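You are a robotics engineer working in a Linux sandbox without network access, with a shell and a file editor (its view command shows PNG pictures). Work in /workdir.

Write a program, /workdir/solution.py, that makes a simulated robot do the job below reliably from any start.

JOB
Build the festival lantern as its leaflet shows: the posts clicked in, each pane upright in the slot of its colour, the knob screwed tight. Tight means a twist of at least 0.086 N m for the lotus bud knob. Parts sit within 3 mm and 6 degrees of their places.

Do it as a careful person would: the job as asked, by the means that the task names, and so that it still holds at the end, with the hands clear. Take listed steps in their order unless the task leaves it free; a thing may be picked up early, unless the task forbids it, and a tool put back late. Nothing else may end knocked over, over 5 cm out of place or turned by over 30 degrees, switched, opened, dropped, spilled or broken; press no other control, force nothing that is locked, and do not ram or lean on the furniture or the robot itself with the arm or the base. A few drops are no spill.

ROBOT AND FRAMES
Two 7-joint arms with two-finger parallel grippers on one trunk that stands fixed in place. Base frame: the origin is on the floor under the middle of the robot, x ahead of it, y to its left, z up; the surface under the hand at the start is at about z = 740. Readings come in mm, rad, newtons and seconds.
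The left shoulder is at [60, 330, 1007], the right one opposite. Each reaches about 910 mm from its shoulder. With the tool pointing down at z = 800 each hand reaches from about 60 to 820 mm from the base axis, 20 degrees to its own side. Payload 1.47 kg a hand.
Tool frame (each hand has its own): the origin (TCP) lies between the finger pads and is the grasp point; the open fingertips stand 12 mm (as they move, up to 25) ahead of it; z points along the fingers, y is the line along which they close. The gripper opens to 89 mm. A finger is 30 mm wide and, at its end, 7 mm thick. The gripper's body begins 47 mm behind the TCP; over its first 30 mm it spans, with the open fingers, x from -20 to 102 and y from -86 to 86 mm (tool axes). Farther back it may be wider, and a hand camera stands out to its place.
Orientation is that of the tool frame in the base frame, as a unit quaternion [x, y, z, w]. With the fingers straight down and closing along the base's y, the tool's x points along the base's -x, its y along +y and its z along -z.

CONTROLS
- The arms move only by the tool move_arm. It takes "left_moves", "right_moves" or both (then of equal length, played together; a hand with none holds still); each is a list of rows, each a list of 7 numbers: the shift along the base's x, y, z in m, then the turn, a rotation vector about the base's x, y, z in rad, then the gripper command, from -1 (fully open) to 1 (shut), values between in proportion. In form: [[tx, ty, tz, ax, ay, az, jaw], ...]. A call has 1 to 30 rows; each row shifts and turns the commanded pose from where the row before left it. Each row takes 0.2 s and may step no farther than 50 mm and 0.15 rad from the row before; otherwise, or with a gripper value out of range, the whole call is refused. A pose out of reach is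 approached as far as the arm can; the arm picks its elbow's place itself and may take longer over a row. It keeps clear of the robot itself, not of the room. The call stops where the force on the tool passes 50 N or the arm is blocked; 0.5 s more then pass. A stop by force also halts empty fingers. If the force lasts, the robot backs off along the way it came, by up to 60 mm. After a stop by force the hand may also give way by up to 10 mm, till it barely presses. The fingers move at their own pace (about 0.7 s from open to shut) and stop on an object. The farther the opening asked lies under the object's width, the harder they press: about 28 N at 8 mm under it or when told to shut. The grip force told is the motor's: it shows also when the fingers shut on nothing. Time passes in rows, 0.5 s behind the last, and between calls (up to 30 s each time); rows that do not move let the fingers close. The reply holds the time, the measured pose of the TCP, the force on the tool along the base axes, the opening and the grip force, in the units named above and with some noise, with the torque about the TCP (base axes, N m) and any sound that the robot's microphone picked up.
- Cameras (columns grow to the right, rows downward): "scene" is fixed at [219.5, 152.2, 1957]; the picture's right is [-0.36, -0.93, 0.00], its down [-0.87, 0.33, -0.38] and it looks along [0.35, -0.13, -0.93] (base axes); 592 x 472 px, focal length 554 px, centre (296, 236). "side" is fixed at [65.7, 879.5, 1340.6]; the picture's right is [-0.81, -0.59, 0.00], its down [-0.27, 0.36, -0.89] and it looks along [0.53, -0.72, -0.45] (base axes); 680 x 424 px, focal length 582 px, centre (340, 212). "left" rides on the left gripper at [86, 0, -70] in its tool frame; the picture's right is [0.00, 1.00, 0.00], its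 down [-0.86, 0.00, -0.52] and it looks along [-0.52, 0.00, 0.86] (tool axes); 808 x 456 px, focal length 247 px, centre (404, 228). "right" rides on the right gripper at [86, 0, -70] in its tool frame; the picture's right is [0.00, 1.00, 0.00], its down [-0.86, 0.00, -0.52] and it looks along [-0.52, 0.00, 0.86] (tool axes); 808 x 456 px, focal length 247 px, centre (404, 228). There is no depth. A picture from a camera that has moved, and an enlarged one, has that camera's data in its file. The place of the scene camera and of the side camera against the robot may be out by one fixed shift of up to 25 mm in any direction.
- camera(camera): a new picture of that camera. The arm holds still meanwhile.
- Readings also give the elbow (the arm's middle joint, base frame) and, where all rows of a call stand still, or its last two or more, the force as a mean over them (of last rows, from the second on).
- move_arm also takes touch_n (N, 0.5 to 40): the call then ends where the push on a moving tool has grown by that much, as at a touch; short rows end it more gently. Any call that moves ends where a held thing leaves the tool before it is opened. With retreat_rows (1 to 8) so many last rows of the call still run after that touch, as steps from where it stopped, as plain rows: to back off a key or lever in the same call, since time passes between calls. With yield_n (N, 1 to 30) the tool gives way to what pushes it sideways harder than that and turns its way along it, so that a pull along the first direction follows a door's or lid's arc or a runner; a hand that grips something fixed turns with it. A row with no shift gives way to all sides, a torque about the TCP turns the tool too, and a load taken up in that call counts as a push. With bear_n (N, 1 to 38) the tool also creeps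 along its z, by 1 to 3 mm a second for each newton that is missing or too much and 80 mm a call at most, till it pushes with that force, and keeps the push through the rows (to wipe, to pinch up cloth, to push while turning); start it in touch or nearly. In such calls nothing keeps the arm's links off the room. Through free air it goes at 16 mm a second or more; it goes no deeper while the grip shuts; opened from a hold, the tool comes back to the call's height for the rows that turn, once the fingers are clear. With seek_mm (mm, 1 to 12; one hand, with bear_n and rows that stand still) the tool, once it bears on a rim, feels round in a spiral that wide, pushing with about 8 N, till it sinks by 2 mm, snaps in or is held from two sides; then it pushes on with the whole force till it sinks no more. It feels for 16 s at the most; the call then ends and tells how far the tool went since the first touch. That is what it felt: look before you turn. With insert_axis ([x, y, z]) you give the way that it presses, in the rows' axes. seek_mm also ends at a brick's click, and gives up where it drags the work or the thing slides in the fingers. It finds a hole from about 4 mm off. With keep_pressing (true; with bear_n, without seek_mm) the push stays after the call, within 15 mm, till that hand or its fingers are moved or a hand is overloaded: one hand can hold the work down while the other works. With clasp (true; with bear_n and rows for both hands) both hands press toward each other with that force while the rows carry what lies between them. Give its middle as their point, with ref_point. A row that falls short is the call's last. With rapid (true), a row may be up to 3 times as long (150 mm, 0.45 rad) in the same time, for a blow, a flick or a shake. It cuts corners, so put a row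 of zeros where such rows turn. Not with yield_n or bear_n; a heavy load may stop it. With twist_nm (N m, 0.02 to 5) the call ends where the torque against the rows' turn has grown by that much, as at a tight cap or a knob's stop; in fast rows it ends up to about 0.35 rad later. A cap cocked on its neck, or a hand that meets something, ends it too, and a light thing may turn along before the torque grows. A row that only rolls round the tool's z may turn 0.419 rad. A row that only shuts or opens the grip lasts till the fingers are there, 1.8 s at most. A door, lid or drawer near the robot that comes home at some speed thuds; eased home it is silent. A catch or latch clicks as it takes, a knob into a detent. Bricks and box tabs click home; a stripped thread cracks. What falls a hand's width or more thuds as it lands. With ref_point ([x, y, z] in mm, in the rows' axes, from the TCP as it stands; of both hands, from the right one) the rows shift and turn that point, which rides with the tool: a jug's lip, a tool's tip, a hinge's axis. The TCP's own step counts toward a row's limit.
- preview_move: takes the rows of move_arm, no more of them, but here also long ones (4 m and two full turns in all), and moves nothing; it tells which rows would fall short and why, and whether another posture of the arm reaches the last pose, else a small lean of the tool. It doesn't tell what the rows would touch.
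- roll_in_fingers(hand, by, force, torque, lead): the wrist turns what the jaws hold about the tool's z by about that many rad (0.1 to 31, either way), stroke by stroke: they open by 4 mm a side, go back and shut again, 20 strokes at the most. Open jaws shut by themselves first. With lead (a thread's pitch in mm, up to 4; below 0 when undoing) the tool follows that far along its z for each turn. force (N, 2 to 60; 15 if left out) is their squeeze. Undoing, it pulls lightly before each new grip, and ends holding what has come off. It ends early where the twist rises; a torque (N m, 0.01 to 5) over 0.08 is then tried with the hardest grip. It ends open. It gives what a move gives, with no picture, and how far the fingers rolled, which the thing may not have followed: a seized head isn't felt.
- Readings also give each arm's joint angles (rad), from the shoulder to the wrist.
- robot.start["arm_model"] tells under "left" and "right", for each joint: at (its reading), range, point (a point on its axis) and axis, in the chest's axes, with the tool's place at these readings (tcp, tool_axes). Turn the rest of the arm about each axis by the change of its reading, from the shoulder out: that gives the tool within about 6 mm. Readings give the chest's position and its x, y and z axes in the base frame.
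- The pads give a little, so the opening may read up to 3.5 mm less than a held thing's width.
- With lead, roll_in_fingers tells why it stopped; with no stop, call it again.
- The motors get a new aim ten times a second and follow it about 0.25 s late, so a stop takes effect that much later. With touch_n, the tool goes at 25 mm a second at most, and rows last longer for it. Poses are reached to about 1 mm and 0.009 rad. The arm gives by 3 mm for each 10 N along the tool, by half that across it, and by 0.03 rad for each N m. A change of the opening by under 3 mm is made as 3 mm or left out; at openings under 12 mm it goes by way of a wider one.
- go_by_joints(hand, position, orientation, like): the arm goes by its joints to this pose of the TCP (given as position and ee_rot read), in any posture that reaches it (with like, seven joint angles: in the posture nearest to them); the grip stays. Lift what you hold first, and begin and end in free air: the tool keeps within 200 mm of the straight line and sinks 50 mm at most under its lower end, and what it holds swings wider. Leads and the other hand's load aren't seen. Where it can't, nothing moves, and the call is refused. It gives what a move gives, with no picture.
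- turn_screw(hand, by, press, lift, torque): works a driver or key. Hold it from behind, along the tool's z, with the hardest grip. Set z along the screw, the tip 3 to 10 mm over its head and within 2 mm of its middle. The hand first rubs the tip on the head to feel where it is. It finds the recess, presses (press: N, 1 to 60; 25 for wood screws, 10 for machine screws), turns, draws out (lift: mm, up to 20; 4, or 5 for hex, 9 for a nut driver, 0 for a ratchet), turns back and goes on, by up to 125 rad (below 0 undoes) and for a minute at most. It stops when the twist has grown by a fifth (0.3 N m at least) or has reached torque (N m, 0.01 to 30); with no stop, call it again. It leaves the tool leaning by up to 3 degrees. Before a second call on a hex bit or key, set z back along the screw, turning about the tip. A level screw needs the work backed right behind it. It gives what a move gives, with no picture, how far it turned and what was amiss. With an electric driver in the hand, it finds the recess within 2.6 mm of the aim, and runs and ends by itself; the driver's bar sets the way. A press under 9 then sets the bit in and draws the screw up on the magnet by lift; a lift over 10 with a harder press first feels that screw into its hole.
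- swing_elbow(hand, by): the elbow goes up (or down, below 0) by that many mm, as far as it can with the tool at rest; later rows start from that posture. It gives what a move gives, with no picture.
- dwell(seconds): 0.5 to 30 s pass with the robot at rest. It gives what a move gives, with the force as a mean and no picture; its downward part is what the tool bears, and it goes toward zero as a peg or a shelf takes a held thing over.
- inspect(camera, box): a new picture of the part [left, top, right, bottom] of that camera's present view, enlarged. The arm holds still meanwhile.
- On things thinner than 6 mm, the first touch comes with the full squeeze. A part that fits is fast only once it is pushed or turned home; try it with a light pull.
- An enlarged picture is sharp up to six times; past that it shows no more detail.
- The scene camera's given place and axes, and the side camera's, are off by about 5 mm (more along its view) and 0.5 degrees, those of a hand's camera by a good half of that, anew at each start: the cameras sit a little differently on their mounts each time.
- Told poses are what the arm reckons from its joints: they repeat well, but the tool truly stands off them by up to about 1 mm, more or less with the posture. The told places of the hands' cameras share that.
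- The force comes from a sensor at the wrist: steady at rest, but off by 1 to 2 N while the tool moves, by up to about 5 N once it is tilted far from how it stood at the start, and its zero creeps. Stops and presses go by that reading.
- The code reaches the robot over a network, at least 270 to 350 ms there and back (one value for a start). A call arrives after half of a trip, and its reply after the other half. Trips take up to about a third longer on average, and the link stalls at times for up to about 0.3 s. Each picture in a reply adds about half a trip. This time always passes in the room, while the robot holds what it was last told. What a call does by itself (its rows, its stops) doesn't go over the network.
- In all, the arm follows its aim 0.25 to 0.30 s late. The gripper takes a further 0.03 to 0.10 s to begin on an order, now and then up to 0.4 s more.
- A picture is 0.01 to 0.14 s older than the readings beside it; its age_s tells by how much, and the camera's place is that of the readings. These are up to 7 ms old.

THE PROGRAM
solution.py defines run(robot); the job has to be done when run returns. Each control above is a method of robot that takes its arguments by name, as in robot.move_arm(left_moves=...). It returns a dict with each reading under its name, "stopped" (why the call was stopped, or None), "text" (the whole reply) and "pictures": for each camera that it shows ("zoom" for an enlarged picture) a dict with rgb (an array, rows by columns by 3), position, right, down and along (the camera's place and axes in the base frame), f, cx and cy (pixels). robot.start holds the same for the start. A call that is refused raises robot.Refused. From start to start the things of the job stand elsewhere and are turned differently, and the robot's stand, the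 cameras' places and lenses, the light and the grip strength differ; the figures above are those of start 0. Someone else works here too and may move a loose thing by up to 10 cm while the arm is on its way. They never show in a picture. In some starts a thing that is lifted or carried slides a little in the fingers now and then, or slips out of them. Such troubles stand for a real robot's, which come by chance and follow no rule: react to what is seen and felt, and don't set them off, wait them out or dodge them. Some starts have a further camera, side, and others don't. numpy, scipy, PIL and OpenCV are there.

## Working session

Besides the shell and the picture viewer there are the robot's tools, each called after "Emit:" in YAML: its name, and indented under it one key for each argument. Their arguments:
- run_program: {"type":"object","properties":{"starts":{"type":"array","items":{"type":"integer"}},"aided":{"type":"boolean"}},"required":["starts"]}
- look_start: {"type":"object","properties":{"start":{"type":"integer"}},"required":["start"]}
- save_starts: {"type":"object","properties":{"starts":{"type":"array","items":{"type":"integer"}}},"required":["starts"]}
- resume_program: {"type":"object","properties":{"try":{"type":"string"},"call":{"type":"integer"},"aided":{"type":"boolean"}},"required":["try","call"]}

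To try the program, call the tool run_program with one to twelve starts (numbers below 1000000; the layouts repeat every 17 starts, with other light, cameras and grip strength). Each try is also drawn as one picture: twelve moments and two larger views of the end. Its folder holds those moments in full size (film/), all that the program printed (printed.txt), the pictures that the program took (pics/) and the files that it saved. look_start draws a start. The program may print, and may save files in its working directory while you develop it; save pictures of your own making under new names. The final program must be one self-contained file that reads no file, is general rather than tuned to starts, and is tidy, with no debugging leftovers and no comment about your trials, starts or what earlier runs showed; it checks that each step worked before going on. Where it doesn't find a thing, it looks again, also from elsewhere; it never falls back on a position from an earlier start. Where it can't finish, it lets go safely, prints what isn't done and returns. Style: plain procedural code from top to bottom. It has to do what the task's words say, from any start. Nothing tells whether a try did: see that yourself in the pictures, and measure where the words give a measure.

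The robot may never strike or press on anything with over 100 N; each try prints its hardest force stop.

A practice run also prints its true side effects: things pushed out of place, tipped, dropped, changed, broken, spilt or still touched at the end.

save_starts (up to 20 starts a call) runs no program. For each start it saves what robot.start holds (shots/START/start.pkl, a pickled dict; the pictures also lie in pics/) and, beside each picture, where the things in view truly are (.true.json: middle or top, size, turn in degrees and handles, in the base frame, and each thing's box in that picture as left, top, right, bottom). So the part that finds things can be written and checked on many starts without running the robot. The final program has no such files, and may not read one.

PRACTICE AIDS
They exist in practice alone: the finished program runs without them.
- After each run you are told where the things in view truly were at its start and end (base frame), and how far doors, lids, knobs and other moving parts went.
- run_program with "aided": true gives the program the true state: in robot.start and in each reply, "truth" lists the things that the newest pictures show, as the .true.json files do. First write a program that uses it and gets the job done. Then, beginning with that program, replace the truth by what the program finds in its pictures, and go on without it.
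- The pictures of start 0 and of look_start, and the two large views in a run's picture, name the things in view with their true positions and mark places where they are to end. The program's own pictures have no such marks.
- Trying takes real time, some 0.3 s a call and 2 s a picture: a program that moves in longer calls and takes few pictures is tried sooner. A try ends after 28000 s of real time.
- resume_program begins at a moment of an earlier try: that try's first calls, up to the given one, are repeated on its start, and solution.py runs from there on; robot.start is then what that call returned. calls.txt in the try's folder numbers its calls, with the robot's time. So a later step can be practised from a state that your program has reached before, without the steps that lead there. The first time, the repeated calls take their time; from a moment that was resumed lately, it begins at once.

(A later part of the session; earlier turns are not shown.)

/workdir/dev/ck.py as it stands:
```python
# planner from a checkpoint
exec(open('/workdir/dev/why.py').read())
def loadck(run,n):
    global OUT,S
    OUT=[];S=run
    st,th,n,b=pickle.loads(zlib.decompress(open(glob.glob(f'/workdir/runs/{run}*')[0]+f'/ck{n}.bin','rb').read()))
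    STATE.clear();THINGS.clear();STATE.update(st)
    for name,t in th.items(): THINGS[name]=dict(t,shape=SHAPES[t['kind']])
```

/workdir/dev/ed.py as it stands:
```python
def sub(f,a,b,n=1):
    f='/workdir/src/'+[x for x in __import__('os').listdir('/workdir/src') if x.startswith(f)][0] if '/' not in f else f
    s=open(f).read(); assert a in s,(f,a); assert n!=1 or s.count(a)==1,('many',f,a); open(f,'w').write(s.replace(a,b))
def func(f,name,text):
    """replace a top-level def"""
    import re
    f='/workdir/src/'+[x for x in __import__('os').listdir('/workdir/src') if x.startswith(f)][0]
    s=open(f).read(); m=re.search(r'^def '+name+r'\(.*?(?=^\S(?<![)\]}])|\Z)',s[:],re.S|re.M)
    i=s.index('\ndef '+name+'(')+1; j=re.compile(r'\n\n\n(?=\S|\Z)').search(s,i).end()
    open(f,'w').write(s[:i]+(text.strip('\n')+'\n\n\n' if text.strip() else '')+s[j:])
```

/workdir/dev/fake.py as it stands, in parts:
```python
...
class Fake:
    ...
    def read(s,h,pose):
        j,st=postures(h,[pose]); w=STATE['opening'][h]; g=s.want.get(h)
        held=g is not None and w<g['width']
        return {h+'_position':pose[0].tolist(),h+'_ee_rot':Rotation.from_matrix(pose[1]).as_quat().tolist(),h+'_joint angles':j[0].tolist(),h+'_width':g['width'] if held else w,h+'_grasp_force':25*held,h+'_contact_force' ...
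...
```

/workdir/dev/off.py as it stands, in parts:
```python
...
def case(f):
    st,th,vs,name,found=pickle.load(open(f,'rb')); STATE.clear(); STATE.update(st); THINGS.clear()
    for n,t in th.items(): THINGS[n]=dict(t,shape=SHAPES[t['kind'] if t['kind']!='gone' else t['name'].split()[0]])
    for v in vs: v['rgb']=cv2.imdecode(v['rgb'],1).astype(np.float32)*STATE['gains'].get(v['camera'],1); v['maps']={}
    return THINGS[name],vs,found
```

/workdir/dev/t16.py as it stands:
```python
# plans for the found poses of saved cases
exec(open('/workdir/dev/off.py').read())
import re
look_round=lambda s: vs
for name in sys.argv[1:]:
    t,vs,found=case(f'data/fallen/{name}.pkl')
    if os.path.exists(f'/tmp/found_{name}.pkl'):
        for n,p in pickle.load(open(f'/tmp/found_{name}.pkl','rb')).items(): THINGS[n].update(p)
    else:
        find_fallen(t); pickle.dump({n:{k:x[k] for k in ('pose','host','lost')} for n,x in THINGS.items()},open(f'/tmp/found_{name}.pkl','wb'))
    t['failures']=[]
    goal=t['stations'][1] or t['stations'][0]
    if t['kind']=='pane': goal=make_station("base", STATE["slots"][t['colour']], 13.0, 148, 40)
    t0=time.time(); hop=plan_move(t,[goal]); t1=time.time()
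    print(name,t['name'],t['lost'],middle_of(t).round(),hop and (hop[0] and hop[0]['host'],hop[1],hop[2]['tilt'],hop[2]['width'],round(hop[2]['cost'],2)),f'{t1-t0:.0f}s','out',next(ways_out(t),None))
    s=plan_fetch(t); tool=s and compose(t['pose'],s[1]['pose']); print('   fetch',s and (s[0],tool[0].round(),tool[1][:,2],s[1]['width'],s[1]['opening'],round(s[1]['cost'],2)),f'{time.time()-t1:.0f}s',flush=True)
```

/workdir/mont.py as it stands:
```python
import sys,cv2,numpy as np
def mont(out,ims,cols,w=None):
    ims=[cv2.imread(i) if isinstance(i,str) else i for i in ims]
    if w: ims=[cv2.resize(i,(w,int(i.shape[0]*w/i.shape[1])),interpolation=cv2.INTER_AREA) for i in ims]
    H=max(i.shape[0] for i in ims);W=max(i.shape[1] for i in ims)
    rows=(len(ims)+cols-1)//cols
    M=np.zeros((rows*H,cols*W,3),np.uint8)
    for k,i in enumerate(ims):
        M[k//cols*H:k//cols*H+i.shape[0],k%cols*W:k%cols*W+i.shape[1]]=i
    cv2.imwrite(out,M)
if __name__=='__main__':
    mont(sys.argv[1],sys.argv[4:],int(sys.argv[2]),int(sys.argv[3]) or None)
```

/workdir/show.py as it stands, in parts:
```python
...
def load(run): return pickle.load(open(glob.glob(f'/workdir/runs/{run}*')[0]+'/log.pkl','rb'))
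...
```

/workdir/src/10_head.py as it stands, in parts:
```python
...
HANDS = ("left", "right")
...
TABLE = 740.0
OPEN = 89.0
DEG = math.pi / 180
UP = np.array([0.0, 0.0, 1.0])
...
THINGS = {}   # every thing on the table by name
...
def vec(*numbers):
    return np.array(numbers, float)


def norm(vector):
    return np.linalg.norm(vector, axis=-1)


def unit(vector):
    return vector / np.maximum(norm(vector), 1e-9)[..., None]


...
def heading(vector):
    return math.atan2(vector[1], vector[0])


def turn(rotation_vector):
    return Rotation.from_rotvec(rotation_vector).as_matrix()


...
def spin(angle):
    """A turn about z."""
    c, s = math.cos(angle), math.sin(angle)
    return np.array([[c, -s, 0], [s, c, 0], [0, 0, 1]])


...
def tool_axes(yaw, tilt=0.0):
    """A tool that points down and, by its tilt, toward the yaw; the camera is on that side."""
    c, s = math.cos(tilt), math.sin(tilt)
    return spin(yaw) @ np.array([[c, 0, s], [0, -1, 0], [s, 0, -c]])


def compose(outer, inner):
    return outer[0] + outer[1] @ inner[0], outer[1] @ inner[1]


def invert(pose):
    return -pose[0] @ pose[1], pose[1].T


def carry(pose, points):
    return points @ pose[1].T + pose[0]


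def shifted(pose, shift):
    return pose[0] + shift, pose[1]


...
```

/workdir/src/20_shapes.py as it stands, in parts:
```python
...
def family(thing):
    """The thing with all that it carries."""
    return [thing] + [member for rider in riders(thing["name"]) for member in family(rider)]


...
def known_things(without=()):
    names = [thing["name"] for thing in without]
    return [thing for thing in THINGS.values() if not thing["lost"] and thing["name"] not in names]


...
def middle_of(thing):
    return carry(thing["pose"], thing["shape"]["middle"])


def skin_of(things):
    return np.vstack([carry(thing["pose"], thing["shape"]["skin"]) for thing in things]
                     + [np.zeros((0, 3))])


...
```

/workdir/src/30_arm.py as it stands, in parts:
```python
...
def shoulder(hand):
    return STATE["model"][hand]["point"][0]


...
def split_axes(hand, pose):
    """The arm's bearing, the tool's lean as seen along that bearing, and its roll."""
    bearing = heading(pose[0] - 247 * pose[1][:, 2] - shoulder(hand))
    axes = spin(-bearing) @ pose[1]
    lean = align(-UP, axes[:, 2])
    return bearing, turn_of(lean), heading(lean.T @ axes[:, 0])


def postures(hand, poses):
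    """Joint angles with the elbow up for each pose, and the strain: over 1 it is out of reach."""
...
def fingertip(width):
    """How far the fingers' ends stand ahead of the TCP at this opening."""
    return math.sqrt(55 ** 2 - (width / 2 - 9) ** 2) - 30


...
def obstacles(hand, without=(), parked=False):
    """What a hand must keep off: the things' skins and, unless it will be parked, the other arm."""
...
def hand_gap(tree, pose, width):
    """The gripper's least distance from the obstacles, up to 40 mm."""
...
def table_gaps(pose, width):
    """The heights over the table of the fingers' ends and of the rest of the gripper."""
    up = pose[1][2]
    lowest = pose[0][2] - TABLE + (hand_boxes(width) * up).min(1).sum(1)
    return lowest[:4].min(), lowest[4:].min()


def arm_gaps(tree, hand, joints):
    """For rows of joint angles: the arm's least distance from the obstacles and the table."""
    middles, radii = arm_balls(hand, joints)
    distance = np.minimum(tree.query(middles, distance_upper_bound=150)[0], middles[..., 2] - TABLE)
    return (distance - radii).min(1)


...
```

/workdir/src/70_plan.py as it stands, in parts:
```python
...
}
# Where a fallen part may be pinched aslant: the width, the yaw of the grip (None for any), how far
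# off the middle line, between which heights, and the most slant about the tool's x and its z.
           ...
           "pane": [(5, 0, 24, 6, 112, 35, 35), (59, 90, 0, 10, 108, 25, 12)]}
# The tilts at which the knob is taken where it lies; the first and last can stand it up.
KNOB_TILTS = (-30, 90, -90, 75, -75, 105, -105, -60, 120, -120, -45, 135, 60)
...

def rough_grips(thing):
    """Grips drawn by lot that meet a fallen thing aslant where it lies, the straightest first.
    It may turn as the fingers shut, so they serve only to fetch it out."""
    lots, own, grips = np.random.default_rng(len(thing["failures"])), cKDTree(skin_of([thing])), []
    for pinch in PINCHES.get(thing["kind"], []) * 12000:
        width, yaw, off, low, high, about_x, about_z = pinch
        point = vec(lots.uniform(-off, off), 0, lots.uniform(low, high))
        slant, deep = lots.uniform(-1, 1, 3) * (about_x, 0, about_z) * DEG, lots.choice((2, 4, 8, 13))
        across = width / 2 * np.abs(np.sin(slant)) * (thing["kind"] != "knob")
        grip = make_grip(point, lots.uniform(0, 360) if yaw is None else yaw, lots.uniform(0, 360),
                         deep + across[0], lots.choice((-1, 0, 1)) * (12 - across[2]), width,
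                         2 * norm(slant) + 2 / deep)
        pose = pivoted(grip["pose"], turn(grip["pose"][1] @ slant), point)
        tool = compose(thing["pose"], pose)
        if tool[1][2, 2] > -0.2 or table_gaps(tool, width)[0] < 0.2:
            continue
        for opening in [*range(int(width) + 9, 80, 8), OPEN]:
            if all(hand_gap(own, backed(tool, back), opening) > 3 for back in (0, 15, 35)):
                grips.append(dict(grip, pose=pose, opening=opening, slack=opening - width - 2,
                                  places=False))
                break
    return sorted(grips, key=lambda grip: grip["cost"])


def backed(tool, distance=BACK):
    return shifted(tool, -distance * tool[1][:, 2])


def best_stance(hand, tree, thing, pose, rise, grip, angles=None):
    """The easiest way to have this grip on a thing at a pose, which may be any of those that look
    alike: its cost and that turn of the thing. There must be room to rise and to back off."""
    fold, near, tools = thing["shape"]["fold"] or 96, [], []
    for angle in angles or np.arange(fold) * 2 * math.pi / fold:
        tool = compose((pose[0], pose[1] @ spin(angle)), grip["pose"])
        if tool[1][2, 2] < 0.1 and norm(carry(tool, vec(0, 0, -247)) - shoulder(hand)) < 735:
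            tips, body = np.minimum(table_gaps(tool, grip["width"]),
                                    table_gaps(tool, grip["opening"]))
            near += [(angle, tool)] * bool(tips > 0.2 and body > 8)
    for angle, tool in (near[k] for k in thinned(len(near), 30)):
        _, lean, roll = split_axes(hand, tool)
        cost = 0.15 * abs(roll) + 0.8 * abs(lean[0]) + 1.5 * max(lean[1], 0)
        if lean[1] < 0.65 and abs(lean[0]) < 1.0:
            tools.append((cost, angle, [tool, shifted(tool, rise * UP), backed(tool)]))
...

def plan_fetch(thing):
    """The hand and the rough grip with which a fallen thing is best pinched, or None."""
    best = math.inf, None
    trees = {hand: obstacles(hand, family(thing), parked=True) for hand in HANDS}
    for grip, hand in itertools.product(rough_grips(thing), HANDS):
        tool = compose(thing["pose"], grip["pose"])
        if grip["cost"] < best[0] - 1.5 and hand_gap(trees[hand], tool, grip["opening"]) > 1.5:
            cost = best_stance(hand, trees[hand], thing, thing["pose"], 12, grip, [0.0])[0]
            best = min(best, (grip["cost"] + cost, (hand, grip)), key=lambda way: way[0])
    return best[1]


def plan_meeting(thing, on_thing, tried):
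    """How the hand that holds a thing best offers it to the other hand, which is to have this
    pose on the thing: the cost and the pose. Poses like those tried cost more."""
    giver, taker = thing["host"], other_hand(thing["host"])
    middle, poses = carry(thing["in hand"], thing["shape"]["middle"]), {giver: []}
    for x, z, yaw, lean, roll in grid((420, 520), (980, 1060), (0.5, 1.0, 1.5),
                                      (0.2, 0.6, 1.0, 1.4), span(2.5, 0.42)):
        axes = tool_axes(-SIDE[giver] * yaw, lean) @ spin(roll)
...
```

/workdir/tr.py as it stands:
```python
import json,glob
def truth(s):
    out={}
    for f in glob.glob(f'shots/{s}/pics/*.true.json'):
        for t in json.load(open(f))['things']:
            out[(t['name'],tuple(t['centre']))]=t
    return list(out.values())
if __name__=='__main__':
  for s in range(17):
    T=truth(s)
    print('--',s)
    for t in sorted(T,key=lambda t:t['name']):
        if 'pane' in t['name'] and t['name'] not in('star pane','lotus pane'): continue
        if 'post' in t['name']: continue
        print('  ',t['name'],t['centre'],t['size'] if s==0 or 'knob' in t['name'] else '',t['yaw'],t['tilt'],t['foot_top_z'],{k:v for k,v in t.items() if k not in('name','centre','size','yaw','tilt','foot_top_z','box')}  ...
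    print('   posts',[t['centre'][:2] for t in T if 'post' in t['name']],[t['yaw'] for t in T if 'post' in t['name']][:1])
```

```bash
cd /workdir; cat > dev/t20.py <<'E'
exec(open('/workdir/dev/off.py').read())
import collections
for name in sys.argv[1:]:
    t,vs,found=case(f'data/fallen/{name}.pkl')
    for n,p in pickle.load(open(f'/tmp/found_{name}.pkl','rb')).items(): THINGS[n].update(p)
    t['failures']=[]; G=rough_grips(t); C=collections.Counter(); tree=obstacles('left',family(t),parked=True); who=collections.Counter()
    own={o['name']:cKDTree(skin_of([o])) for o in known_things([t]) if norm(middle_of(o)-middle_of(t))<350}
    for g in G[::max(1,len(G)//400)]:
        tool=compose(t['pose'],g['pose'])
        if min(table_gaps(tool,g['width'])[1],table_gaps(tool,g['opening'])[1])<8: C['body table']+=1; continue
        hit=tuple(n for n,tr in own.items() if min(hand_gap(tr,tool,g['opening']),hand_gap(tr,tool,g['width']))<=1.5)
        if hit: C['hand hits']+=1; who[hit]+=1; continue
        for h in HANDS:
            j,s=postures(h,[tool,shifted(tool,12*UP),backed(tool)]); _,lean,roll=split_axes(h,tool)
            C[h+(' strain' if s.max()>1 else ' lean' if not(lean[1]<0.65 and abs(lean[0])<1) else ' arm' if arm_gaps(tree,h,j).min()<=4 else ' rest')]+=1
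    print(name,len(G),dict(C),who.most_common(5))
E
python3 dev/t20.py 028_start10_1279 028_start13_728 028_start5_876 028_start5_1050 028_start5_1522 028_start3_191 028_start13_211 028_start14_339 028_start11_253
```

```text
028_start10_1279 1098 {'body table': 475, 'hand hits': 74} [(('rack', 'pane 4', 'pane 6'), 18), (('rack', 'pane 2', 'pane 4', 'pane 6'), 10), (('rack', 'post 2', 'pane 4', 'pane 5', 'pane 6'), 7), (('pane 4', 'pane 6'), 5), (('post 2', 'pane 5', 'pane 6'), 4)]
028_start13_728 4994 {'hand hits': 221, 'body table': 195, 'left rest': 1, 'right rest': 1} [(('base', 'drum', 'lamp', 'post 4'), 23), (('base', 'post 4'), 20), (('base', 'drum', 'lamp', 'post 4', 'post 5', 'post 6'), 16), (('base', 'drum', 'lamp', 'post 4', 'post 6'), 11), (('base', 'pane 3'), 10)]
028_start5_876 781 {'body table': 735, 'hand hits': 46} [(('base', 'post 4'), 10), (('base', 'drum', 'lamp', 'post 1', 'post 2'), 7), (('base',), 6), (('base', 'drum', 'lamp', 'post 4'), 5), (('base', 'drum', 'lamp', 'post 2', 'post 4'), 5)]
028_start5_1050 0 {} []
028_start5_1522 0 {} []
028_start3_191 3538 {'body table': 215, 'hand hits': 227, 'left strain': 1, 'right strain': 1} [(('base', 'drum', 'lamp', 'post 1', 'post 3'), 35), (('base', 'drum', 'lamp', 'post 3'), 35), (('base', 'drum', 'lamp'), 27), (('base', 'post 1', 'post 3'), 20), (('base', 'post 3'), 15)]
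028_start13_211 32 {'hand hits': 26, 'body table': 1, 'left strain': 5, 'right strain': 5} [(('leaflet',), 26)]
028_start14_339 22 {'hand hits': 21, 'body table': 1} [(('leaflet',), 21)]
028_start11_253 22 {'hand hits': 4, 'body table': 1, 'left strain': 17, 'right strain': 17} [(('leaflet',), 4)]
```

```bash
cd /workdir; python3 - <<'E'
exec(open('dev/ed.py').read())
s=open('src/70_plan.py').read(); i=s.index('# Where a fallen part may be pinched'); j=s.index('# The tilts at which the knob')
open('src/70_plan.py','w').write(s[:i]+'''# Where a fallen part may be pinched aslant: the width there, the axis of that width (None for a
# round part), the corners of a box of such places, and the most slant in degrees.
PINCHES = {"post": [(12, None, (0, 0, 6), (0, 0, 120), 62)],
           "lamp": [(30, None, (0, 0, 10), (0, 0, 22), 35)],
           "drum": [(54, None, (0, 0, 12), (0, 0, 38), 20), (52, 2, (-9, -9, 26), (9, 9, 26), 20)],
           "knob": [(26.6, None, (0, 0, 16), (0, 0, 20), 50), (39, 2, (0, 0, 20), (0, 0, 20), 15)],
           "pane": [(5, 1, (-26, 0, 4), (26, 0, 114), 40), (59, 0, (0, -2, 8), (0, 2, 110), 25)]}
'''+s[j:])
func('70','rough_grips','''
def rough_grips(thing):
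    """Grips drawn by lot that meet a fallen thing aslant where it lies, the straightest first.
    It may turn as the fingers shut, so they serve only to fetch it out."""
    lots, own, grips = np.random.default_rng(len(thing["failures"])), thing["pose"][1], []
    for width, axis, low, high, most in PINCHES.get(thing["kind"], []) * 30000:
        yaw, tilt, cant = lots.uniform(-1, 1, 3) * (math.pi, 1.2, lots.choice((0, 0.3, 1.1)))
        axes = tool_axes(yaw, tilt) @ turn(vec(cant, 0, 0))
        across = axes.T @ (own[:, axis] if axis is not None
                           else unit(np.cross(own[:, 2], np.cross(axes[:, 1], own[:, 2]))))
        slant, (wide, _, deep) = math.acos(min(abs(across[1]), 1)), np.abs(across) * width / 2
        if slant > most * DEG or wide > 12:
            continue
        tool = carry(thing["pose"], lots.uniform(low, high)) - axes @ vec(
            lots.choice((-1, 0, 1)) * (12.5 - wide), 0, fingertip(width) - deep), axes
        depth = min(lots.choice((4, 8, 13)), (table_gaps(tool, width)[0] - 0.4) / -axes[2, 2])
        tool = backed(tool, -depth)
        if depth > 1.2 and table_gaps(tool, width)[1] > 8:
            grips.append({"pose": compose(invert(thing["pose"]), tool), "width": width,
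                          "cost": 2 * slant + 3 / depth, "places": False})
    return sorted(grips, key=lambda grip: grip["cost"])
''')
func('70','plan_fetch','''
def plan_fetch(thing):
    """The hand and the rough grip with which a fallen thing is best pinched, or None."""
    own, others = cKDTree(skin_of([thing])), obstacles("left", family(thing), parked=True)
    best = math.inf, None
    for grip in rough_grips(thing):
        tool, width = compose(thing["pose"], grip["pose"]), grip["width"]
        hands = [hand for hand in HANDS if is_within_reach(hand, tool)]
        if not hands or grip["cost"] + 1.5 > best[0] or hand_gap(others, tool, width) < 1.5:
            continue
        for opening in [*range(int(width) + 9, 80, 8), OPEN]:
            if all(hand_gap(own, backed(tool, back), opening) > 3 for back in (0, 15, 35)):
                grip.update(opening=opening, slack=opening - width - 2)
                for hand in hands:
                    cost = best_stance(hand, others, thing, thing["pose"], 12, grip, [0.0])[0]
                    best = min(best, (grip["cost"] + cost, (hand, grip)), key=lambda way: way[0])
                break
    return best[1]
''')
sub('70','''def best_stance(''','''def is_within_reach(hand, tool):
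    """A first quick test of a pose for the tool."""
    return tool[1][2, 2] < 0.1 and norm(backed(tool, 247)[0] - shoulder(hand)) < 735


def best_stance(''')
sub('70','''        if tool[1][2, 2] < 0.1 and norm(carry(tool, vec(0, 0, -247)) - shoulder(hand)) < 735:''','''        if is_within_reach(hand, tool):''')
s=open('dev/t20.py').read().replace("g['opening']","g['width']+10"); open('dev/t20.py','w').write(s)
E
export OMP_NUM_THREADS=1 OPENBLAS_NUM_THREADS=1; python3 dev/t16.py 028_start10_1279 028_start13_728 028_start14_2310 028_start5_876 028_start5_1050 028_start5_1522 > /tmp/a.txt 2>&1 & python3 dev/t16.py 028_start3_191 028_start5_438 028_start13_211 028_start14_339 028_start11_253 027_start9_767 > /tmp/b.txt 2>&1; wait; cat /tmp/a.txt /tmp/b.txt | sed 's/np.float64//g; s/array//g' | paste - - | sed 's/False//; s/ out [^]]*\]//'
```

```text
028_start10_1279 pane 3  [632. -82. 754.] None 0s	   fetch ('right', ([616., -64., 761.]), ([ 0., -0., -1.]), 59, 68, (2.23)) 3s
028_start13_728 pane 2  [566. -81. 767.] None 1s	   fetch ('right', ([ 578., -103.,  769.]), ([ 0.13,  0.16, -0.98]), 59, 76, (0.95)) 8s
028_start14_2310 pane 1  [ 790. -158.  817.] ('rack', 'right', -1, 59, 3.02) 1s	   fetch ('right', ([ 780., -121.,  864.]), ([ 0.29,  0.48, -0.83]), 5, 22, (0.49)) 3s
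028_start5_876 pane 5  [607. -72. 752.] None 0s	   fetch ('right', ([ 607., -129.,  762.]), ([ 0.01, -0.04, -1.  ]), 59, 76, (2.88)) 3s
028_start5_1050 pane 5  [613. -61. 743.] None 0s	   fetch None 2s
028_start5_1522 pane 5  [621. -33. 742.] None 0s	   fetch ('right', ([625.,  20., 762.]), ([ 0.01,  0.07, -1.  ]), 59, 68, (1.31)) 2s
028_start3_191 post 6  [487. -13. 770.] None 23s	   fetch ('left', ([560.,  15., 791.]), ([-0.37, -0.22, -0.9 ]), 12, 21, (0.76)) 10s
028_start5_438 post 6  [516.  22. 776.] (None, 'right', 90, 12, (3.21)) 19s	   fetch ('right', ([554.,  66., 787.]), ([-0.03, -0.04, -1.  ]), 12, 21, (0.23)) 4s
028_start13_211 post 2  [865.  58. 746.] None 1s	   fetch None 3s
028_start14_339 post 4  [804.  91. 746.] None 1s	   fetch ('left', ([793., 147., 769.]), ([ 0.18, -0.56, -0.81]), 12, 21, (0.95)) 3s
028_start11_253 post 2  [899.  46. 746.] None 1s	   fetch None 3s
027_start9_767 post 4  [753. -20. 746.] (None, 'right', -90, 12, (3.3)) 1s	   fetch ('right', ([750., -37., 769.]), ([ 0.08,  0.57, -0.82]), 12, 21, (0.66)) 3s
```

```bash
cd /workdir; cat > /tmp/r.py <<'E'
exec(open('/workdir/dev/off.py').read())
t,vs,found=case('data/fallen/028_start11_253.pkl'); sh=shoulder('left'); print(sh, THINGS['leaflet']['pose'][0],heading(THINGS['leaflet']['pose'][1][:,0]))
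for tilt in (0,.3,.5,.7,.85,1.0,1.1,1.2,1.3):
    ax=tool_axes(-0.3,tilt); R=np.arange(650,1000,5.)
    P=[(vec(*(sh[:2]+r*spin(-0.3)[:2,0]),TABLE+1+15*math.sin(tilt))-25*ax[:,2],ax) for r in R]
    j,s=postures('left',P); k=np.flatnonzero(s<=1).max(); print(tilt,R[k],j[k],table_gaps(P[k],12),arm_gaps(cKDTree([[0,0,0]]),'left',j[k:k+1]),norm(backed(P[k],247)[0]-sh))
E
python3 /tmp/r.py | sed 's/np.float64//g'; python3 dev/t20.py 028_start13_211 028_start11_253; grep -n "leaflet" -A8 src/20_shapes.py | head -30
```

```text
[  60.07  330.02 1007.  ] [833.74 365.55 739.73] -0.04352819214617974
0 720.0 [ 0.3   1.25  0.    0.65 -0.    1.24  0.  ] ((1.0818791290160732), (39.08187912901607)) [142.] 720.0249995659873
0.3 795.0 [ 0.3   1.28  0.    0.68 -0.    0.88  0.  ] ((1.0782221196468882), (37.38100870641991)) [138.17] 714.6205632965575
0.5 840.0 [ 0.3   1.37  0.    0.61 -0.    0.67  0.  ] ((1.0718556958072405), (34.419993047641405)) [126.54] 709.8810468340336
0.7 870.0 [ 0.3   1.41  0.    0.64 -0.    0.38  0.  ] ((1.0626246121295715), (30.126627728940136)) [108.16] 696.4496288791823
0.85 885.0 [ 0.3   1.47  0.    0.64 -0.    0.18  0.  ] ((1.0540388451503162), (26.133398388779636)) [86.61] 684.7949550094187
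1.0 890.0 [ 0.3   1.52  0.    0.67  0.   -0.04 -0.  ] ((1.0442394822098109), (21.00818746354694)) [48.57] 669.6296100747479
1.1 890.0 [ 0.3   1.57  0.    0.64  0.   -0.17 -0.  ] ((1.0371400553473507), (9.852080145618267)) [21.97] 660.3646026006192
1.2 885.0 [ 0.3   1.62  0.    0.64 -0.   -0.32 -0.  ] ((1.029669537328843), (-1.3924742310165996)) [-5.33] 649.863955464353
1.3 875.0 [ 0.3   1.66  0.    0.64 -0.   -0.47 -0.  ] ((1.0219025711006857), (-12.613123795982133)) [-33.04] 638.4560317721811
028_start13_211 3624 {'hand hits': 246, 'left strain': 157, 'right strain': 157} [(('leaflet',), 246)]
028_start11_253 3589 {'hand hits': 115, 'left strain': 334, 'right strain': 334} [(('leaflet',), 115)]
157:    add_prism(new_shape("leaflet", 1), board, board + vec(3, 0, -2), "white")
158-
159-
160-def draw_shapes():
161-    """Draws every shape and packs it into arrays."""
162-    draw_base()
163-    draw_small_parts()
164-    draw_top()
165-    draw_holders()
```

```bash
cd /workdir && ls && wc -l src/*.py && cat build.sh mk.sh
```

```text
__pycache__
build.sh
data
dev
lg.sh
mk.sh
mont.py
pics
runs
shots
show.py
solution.py
src
start0
tr.py
v
   114 src/10_head.py
   240 src/20_shapes.py
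   153 src/30_arm.py
   415 src/40_vision.py
   172 src/50_find.py
   268 src/55_survey.py
   331 src/57_fallen.py
   239 src/60_move.py
   407 src/70_plan.py
   531 src/80_handle.py
   172 src/90_job.py
  3042 total
#!/bin/bash
# build.sh [dev file...]: solution.py = src + dev tails
cd /workdir; cat src/*.py "$@" > solution.py; python3 -m py_compile solution.py
#!/bin/bash
# mk.sh [RUN CALL] : dev build with logging; with RUN CALL embeds that checkpoint. env STOP=n stops before the n+1th step
cd /workdir; : > /tmp/ck.py
if [ -n "$1" ]; then echo "CHECKPOINT='$(base64 -w0 $(ls -d runs/$1*)/ck$2.bin)'" > /tmp/ck.py; fi
[ -n "$STOP" ] && echo "STOP_AFTER=$STOP" >> /tmp/ck.py
./build.sh /tmp/ck.py dev/log.py $EXTRA
# notes (dev only)
Leaflet order: 1 base, 2 lamp in centre ring, 3 drum on lamp pin, 4 six posts, 5 panes orange(hare) blue(moon) green(lotus), 6 yellow(star) red(carp) purple(drum), 7 frame, 8 roof, 9 knob (lies on side at start).
Rack near->far: green, orange, red, blue, purple, yellow (35 mm pitch). tr.py: truth(s). mont.py out cols w files.
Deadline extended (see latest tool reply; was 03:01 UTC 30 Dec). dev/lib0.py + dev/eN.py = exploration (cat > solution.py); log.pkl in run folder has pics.
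Tool tilt 80deg at z=800 -> forearm hit table (60 N). move_arm replies have no pictures. Run of 62 calls/35 pics ~2 min.
Do NOT view a picture in the same batch as the script making it (stale pics waste context).
show.py RUN [cols w "[ids]"] -> v/a.png. dev/geo.py,g1.py: geometry measuring on run 003 (cal003.npy).
Plan: edge-model fitting, hand-eye calibration on base (errors ~3-4mm), tool with camera outward + tilt for reach (tool down reach ~715 from shoulder),
 move base nearer if allowed, other hand as observer before insertion, far panes need edge grip + re-rack, knob stand-up by 45deg grip.
GEOMETRY (mm, z from part's foot): base hex R108 plate z4..18, sockets R80 at corners (ro9.6, bore 6.2+chamfer, top 32), rails +-3.1..7.4 len ~59 top 30, centre ring ro19.8 ri~15.8 top 26.
 lamp r15 0..32, (12,34), flame (9,34)(10,42)(6.5,52)(3,58), pin r2.5 to 94, tip 100, collar r6 80..82. post r6 0..124, rings 45,90 (+-1.5), pin r3.3 124..130 tip 136; block top 22, post foot z5, pitch 40.
 drum r27 0..50, red bands 44.5..49.5, hub r7 44..56 hole r3. frame hub r16 top 32, stud r3 to 64 (M6x1). roof hub r18 28..44 hole r4. pane 59x5x118, rack foot z6.
Run 004 (start 1): base is loose (5 N), lifted by centre ring (TCP z 783.5, w 39) and moved 115 mm: NO side effect. Lamp placed OK (foot z 758). 
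 Deltas seem relative to last COMMANDED pose (track it); each move has ~0.6mm/0.2deg random error, joints have deadband. Arm gets stuck in bad postures (joint 6/7 limit) -> need own IK + go_by_joints.
 Drum at 887,-209 with tilt 45: 'arm is stretched'. Posts pressed with 30N seek: z mid 827 (foot 759), no click told yet.
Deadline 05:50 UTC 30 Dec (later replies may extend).
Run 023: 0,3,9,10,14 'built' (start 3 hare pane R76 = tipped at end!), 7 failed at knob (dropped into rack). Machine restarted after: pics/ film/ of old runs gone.
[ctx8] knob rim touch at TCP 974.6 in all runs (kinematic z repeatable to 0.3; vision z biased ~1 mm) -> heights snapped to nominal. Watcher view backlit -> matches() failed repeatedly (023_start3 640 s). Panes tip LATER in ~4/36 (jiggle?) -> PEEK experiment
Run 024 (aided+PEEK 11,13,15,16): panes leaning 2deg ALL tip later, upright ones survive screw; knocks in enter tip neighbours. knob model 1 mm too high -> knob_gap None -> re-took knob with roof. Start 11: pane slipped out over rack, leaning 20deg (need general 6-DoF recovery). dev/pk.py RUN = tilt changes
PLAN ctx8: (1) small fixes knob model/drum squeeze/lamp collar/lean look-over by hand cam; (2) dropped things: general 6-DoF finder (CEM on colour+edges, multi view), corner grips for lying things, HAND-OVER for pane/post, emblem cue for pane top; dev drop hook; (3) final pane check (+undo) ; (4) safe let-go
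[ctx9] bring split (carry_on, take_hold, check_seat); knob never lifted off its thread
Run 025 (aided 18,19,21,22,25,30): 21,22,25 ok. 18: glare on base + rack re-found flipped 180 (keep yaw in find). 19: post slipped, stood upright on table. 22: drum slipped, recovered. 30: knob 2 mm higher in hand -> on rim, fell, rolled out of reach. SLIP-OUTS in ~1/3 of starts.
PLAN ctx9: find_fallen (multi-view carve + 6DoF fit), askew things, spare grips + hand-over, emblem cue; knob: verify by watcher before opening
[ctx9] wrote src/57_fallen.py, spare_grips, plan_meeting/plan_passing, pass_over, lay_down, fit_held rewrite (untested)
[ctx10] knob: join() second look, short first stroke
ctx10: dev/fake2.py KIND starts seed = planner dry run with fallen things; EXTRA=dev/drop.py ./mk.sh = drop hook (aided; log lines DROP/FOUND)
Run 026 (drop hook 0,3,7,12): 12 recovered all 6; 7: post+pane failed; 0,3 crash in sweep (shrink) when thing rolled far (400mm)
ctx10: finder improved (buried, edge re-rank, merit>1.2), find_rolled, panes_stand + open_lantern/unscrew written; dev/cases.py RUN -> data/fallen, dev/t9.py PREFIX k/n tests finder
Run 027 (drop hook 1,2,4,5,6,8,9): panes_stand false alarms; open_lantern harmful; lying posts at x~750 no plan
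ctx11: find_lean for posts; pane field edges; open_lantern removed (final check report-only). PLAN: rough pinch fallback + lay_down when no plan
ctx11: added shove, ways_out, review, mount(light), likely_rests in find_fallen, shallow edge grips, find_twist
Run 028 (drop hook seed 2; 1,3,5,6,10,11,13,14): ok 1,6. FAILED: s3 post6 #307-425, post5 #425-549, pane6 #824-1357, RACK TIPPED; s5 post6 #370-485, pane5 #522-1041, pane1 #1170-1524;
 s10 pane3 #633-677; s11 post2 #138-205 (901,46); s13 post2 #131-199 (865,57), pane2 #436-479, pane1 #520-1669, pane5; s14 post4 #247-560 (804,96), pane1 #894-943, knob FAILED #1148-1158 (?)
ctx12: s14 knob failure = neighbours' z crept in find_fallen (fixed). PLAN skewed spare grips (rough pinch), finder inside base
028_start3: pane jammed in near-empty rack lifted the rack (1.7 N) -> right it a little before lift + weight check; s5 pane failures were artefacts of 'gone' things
```

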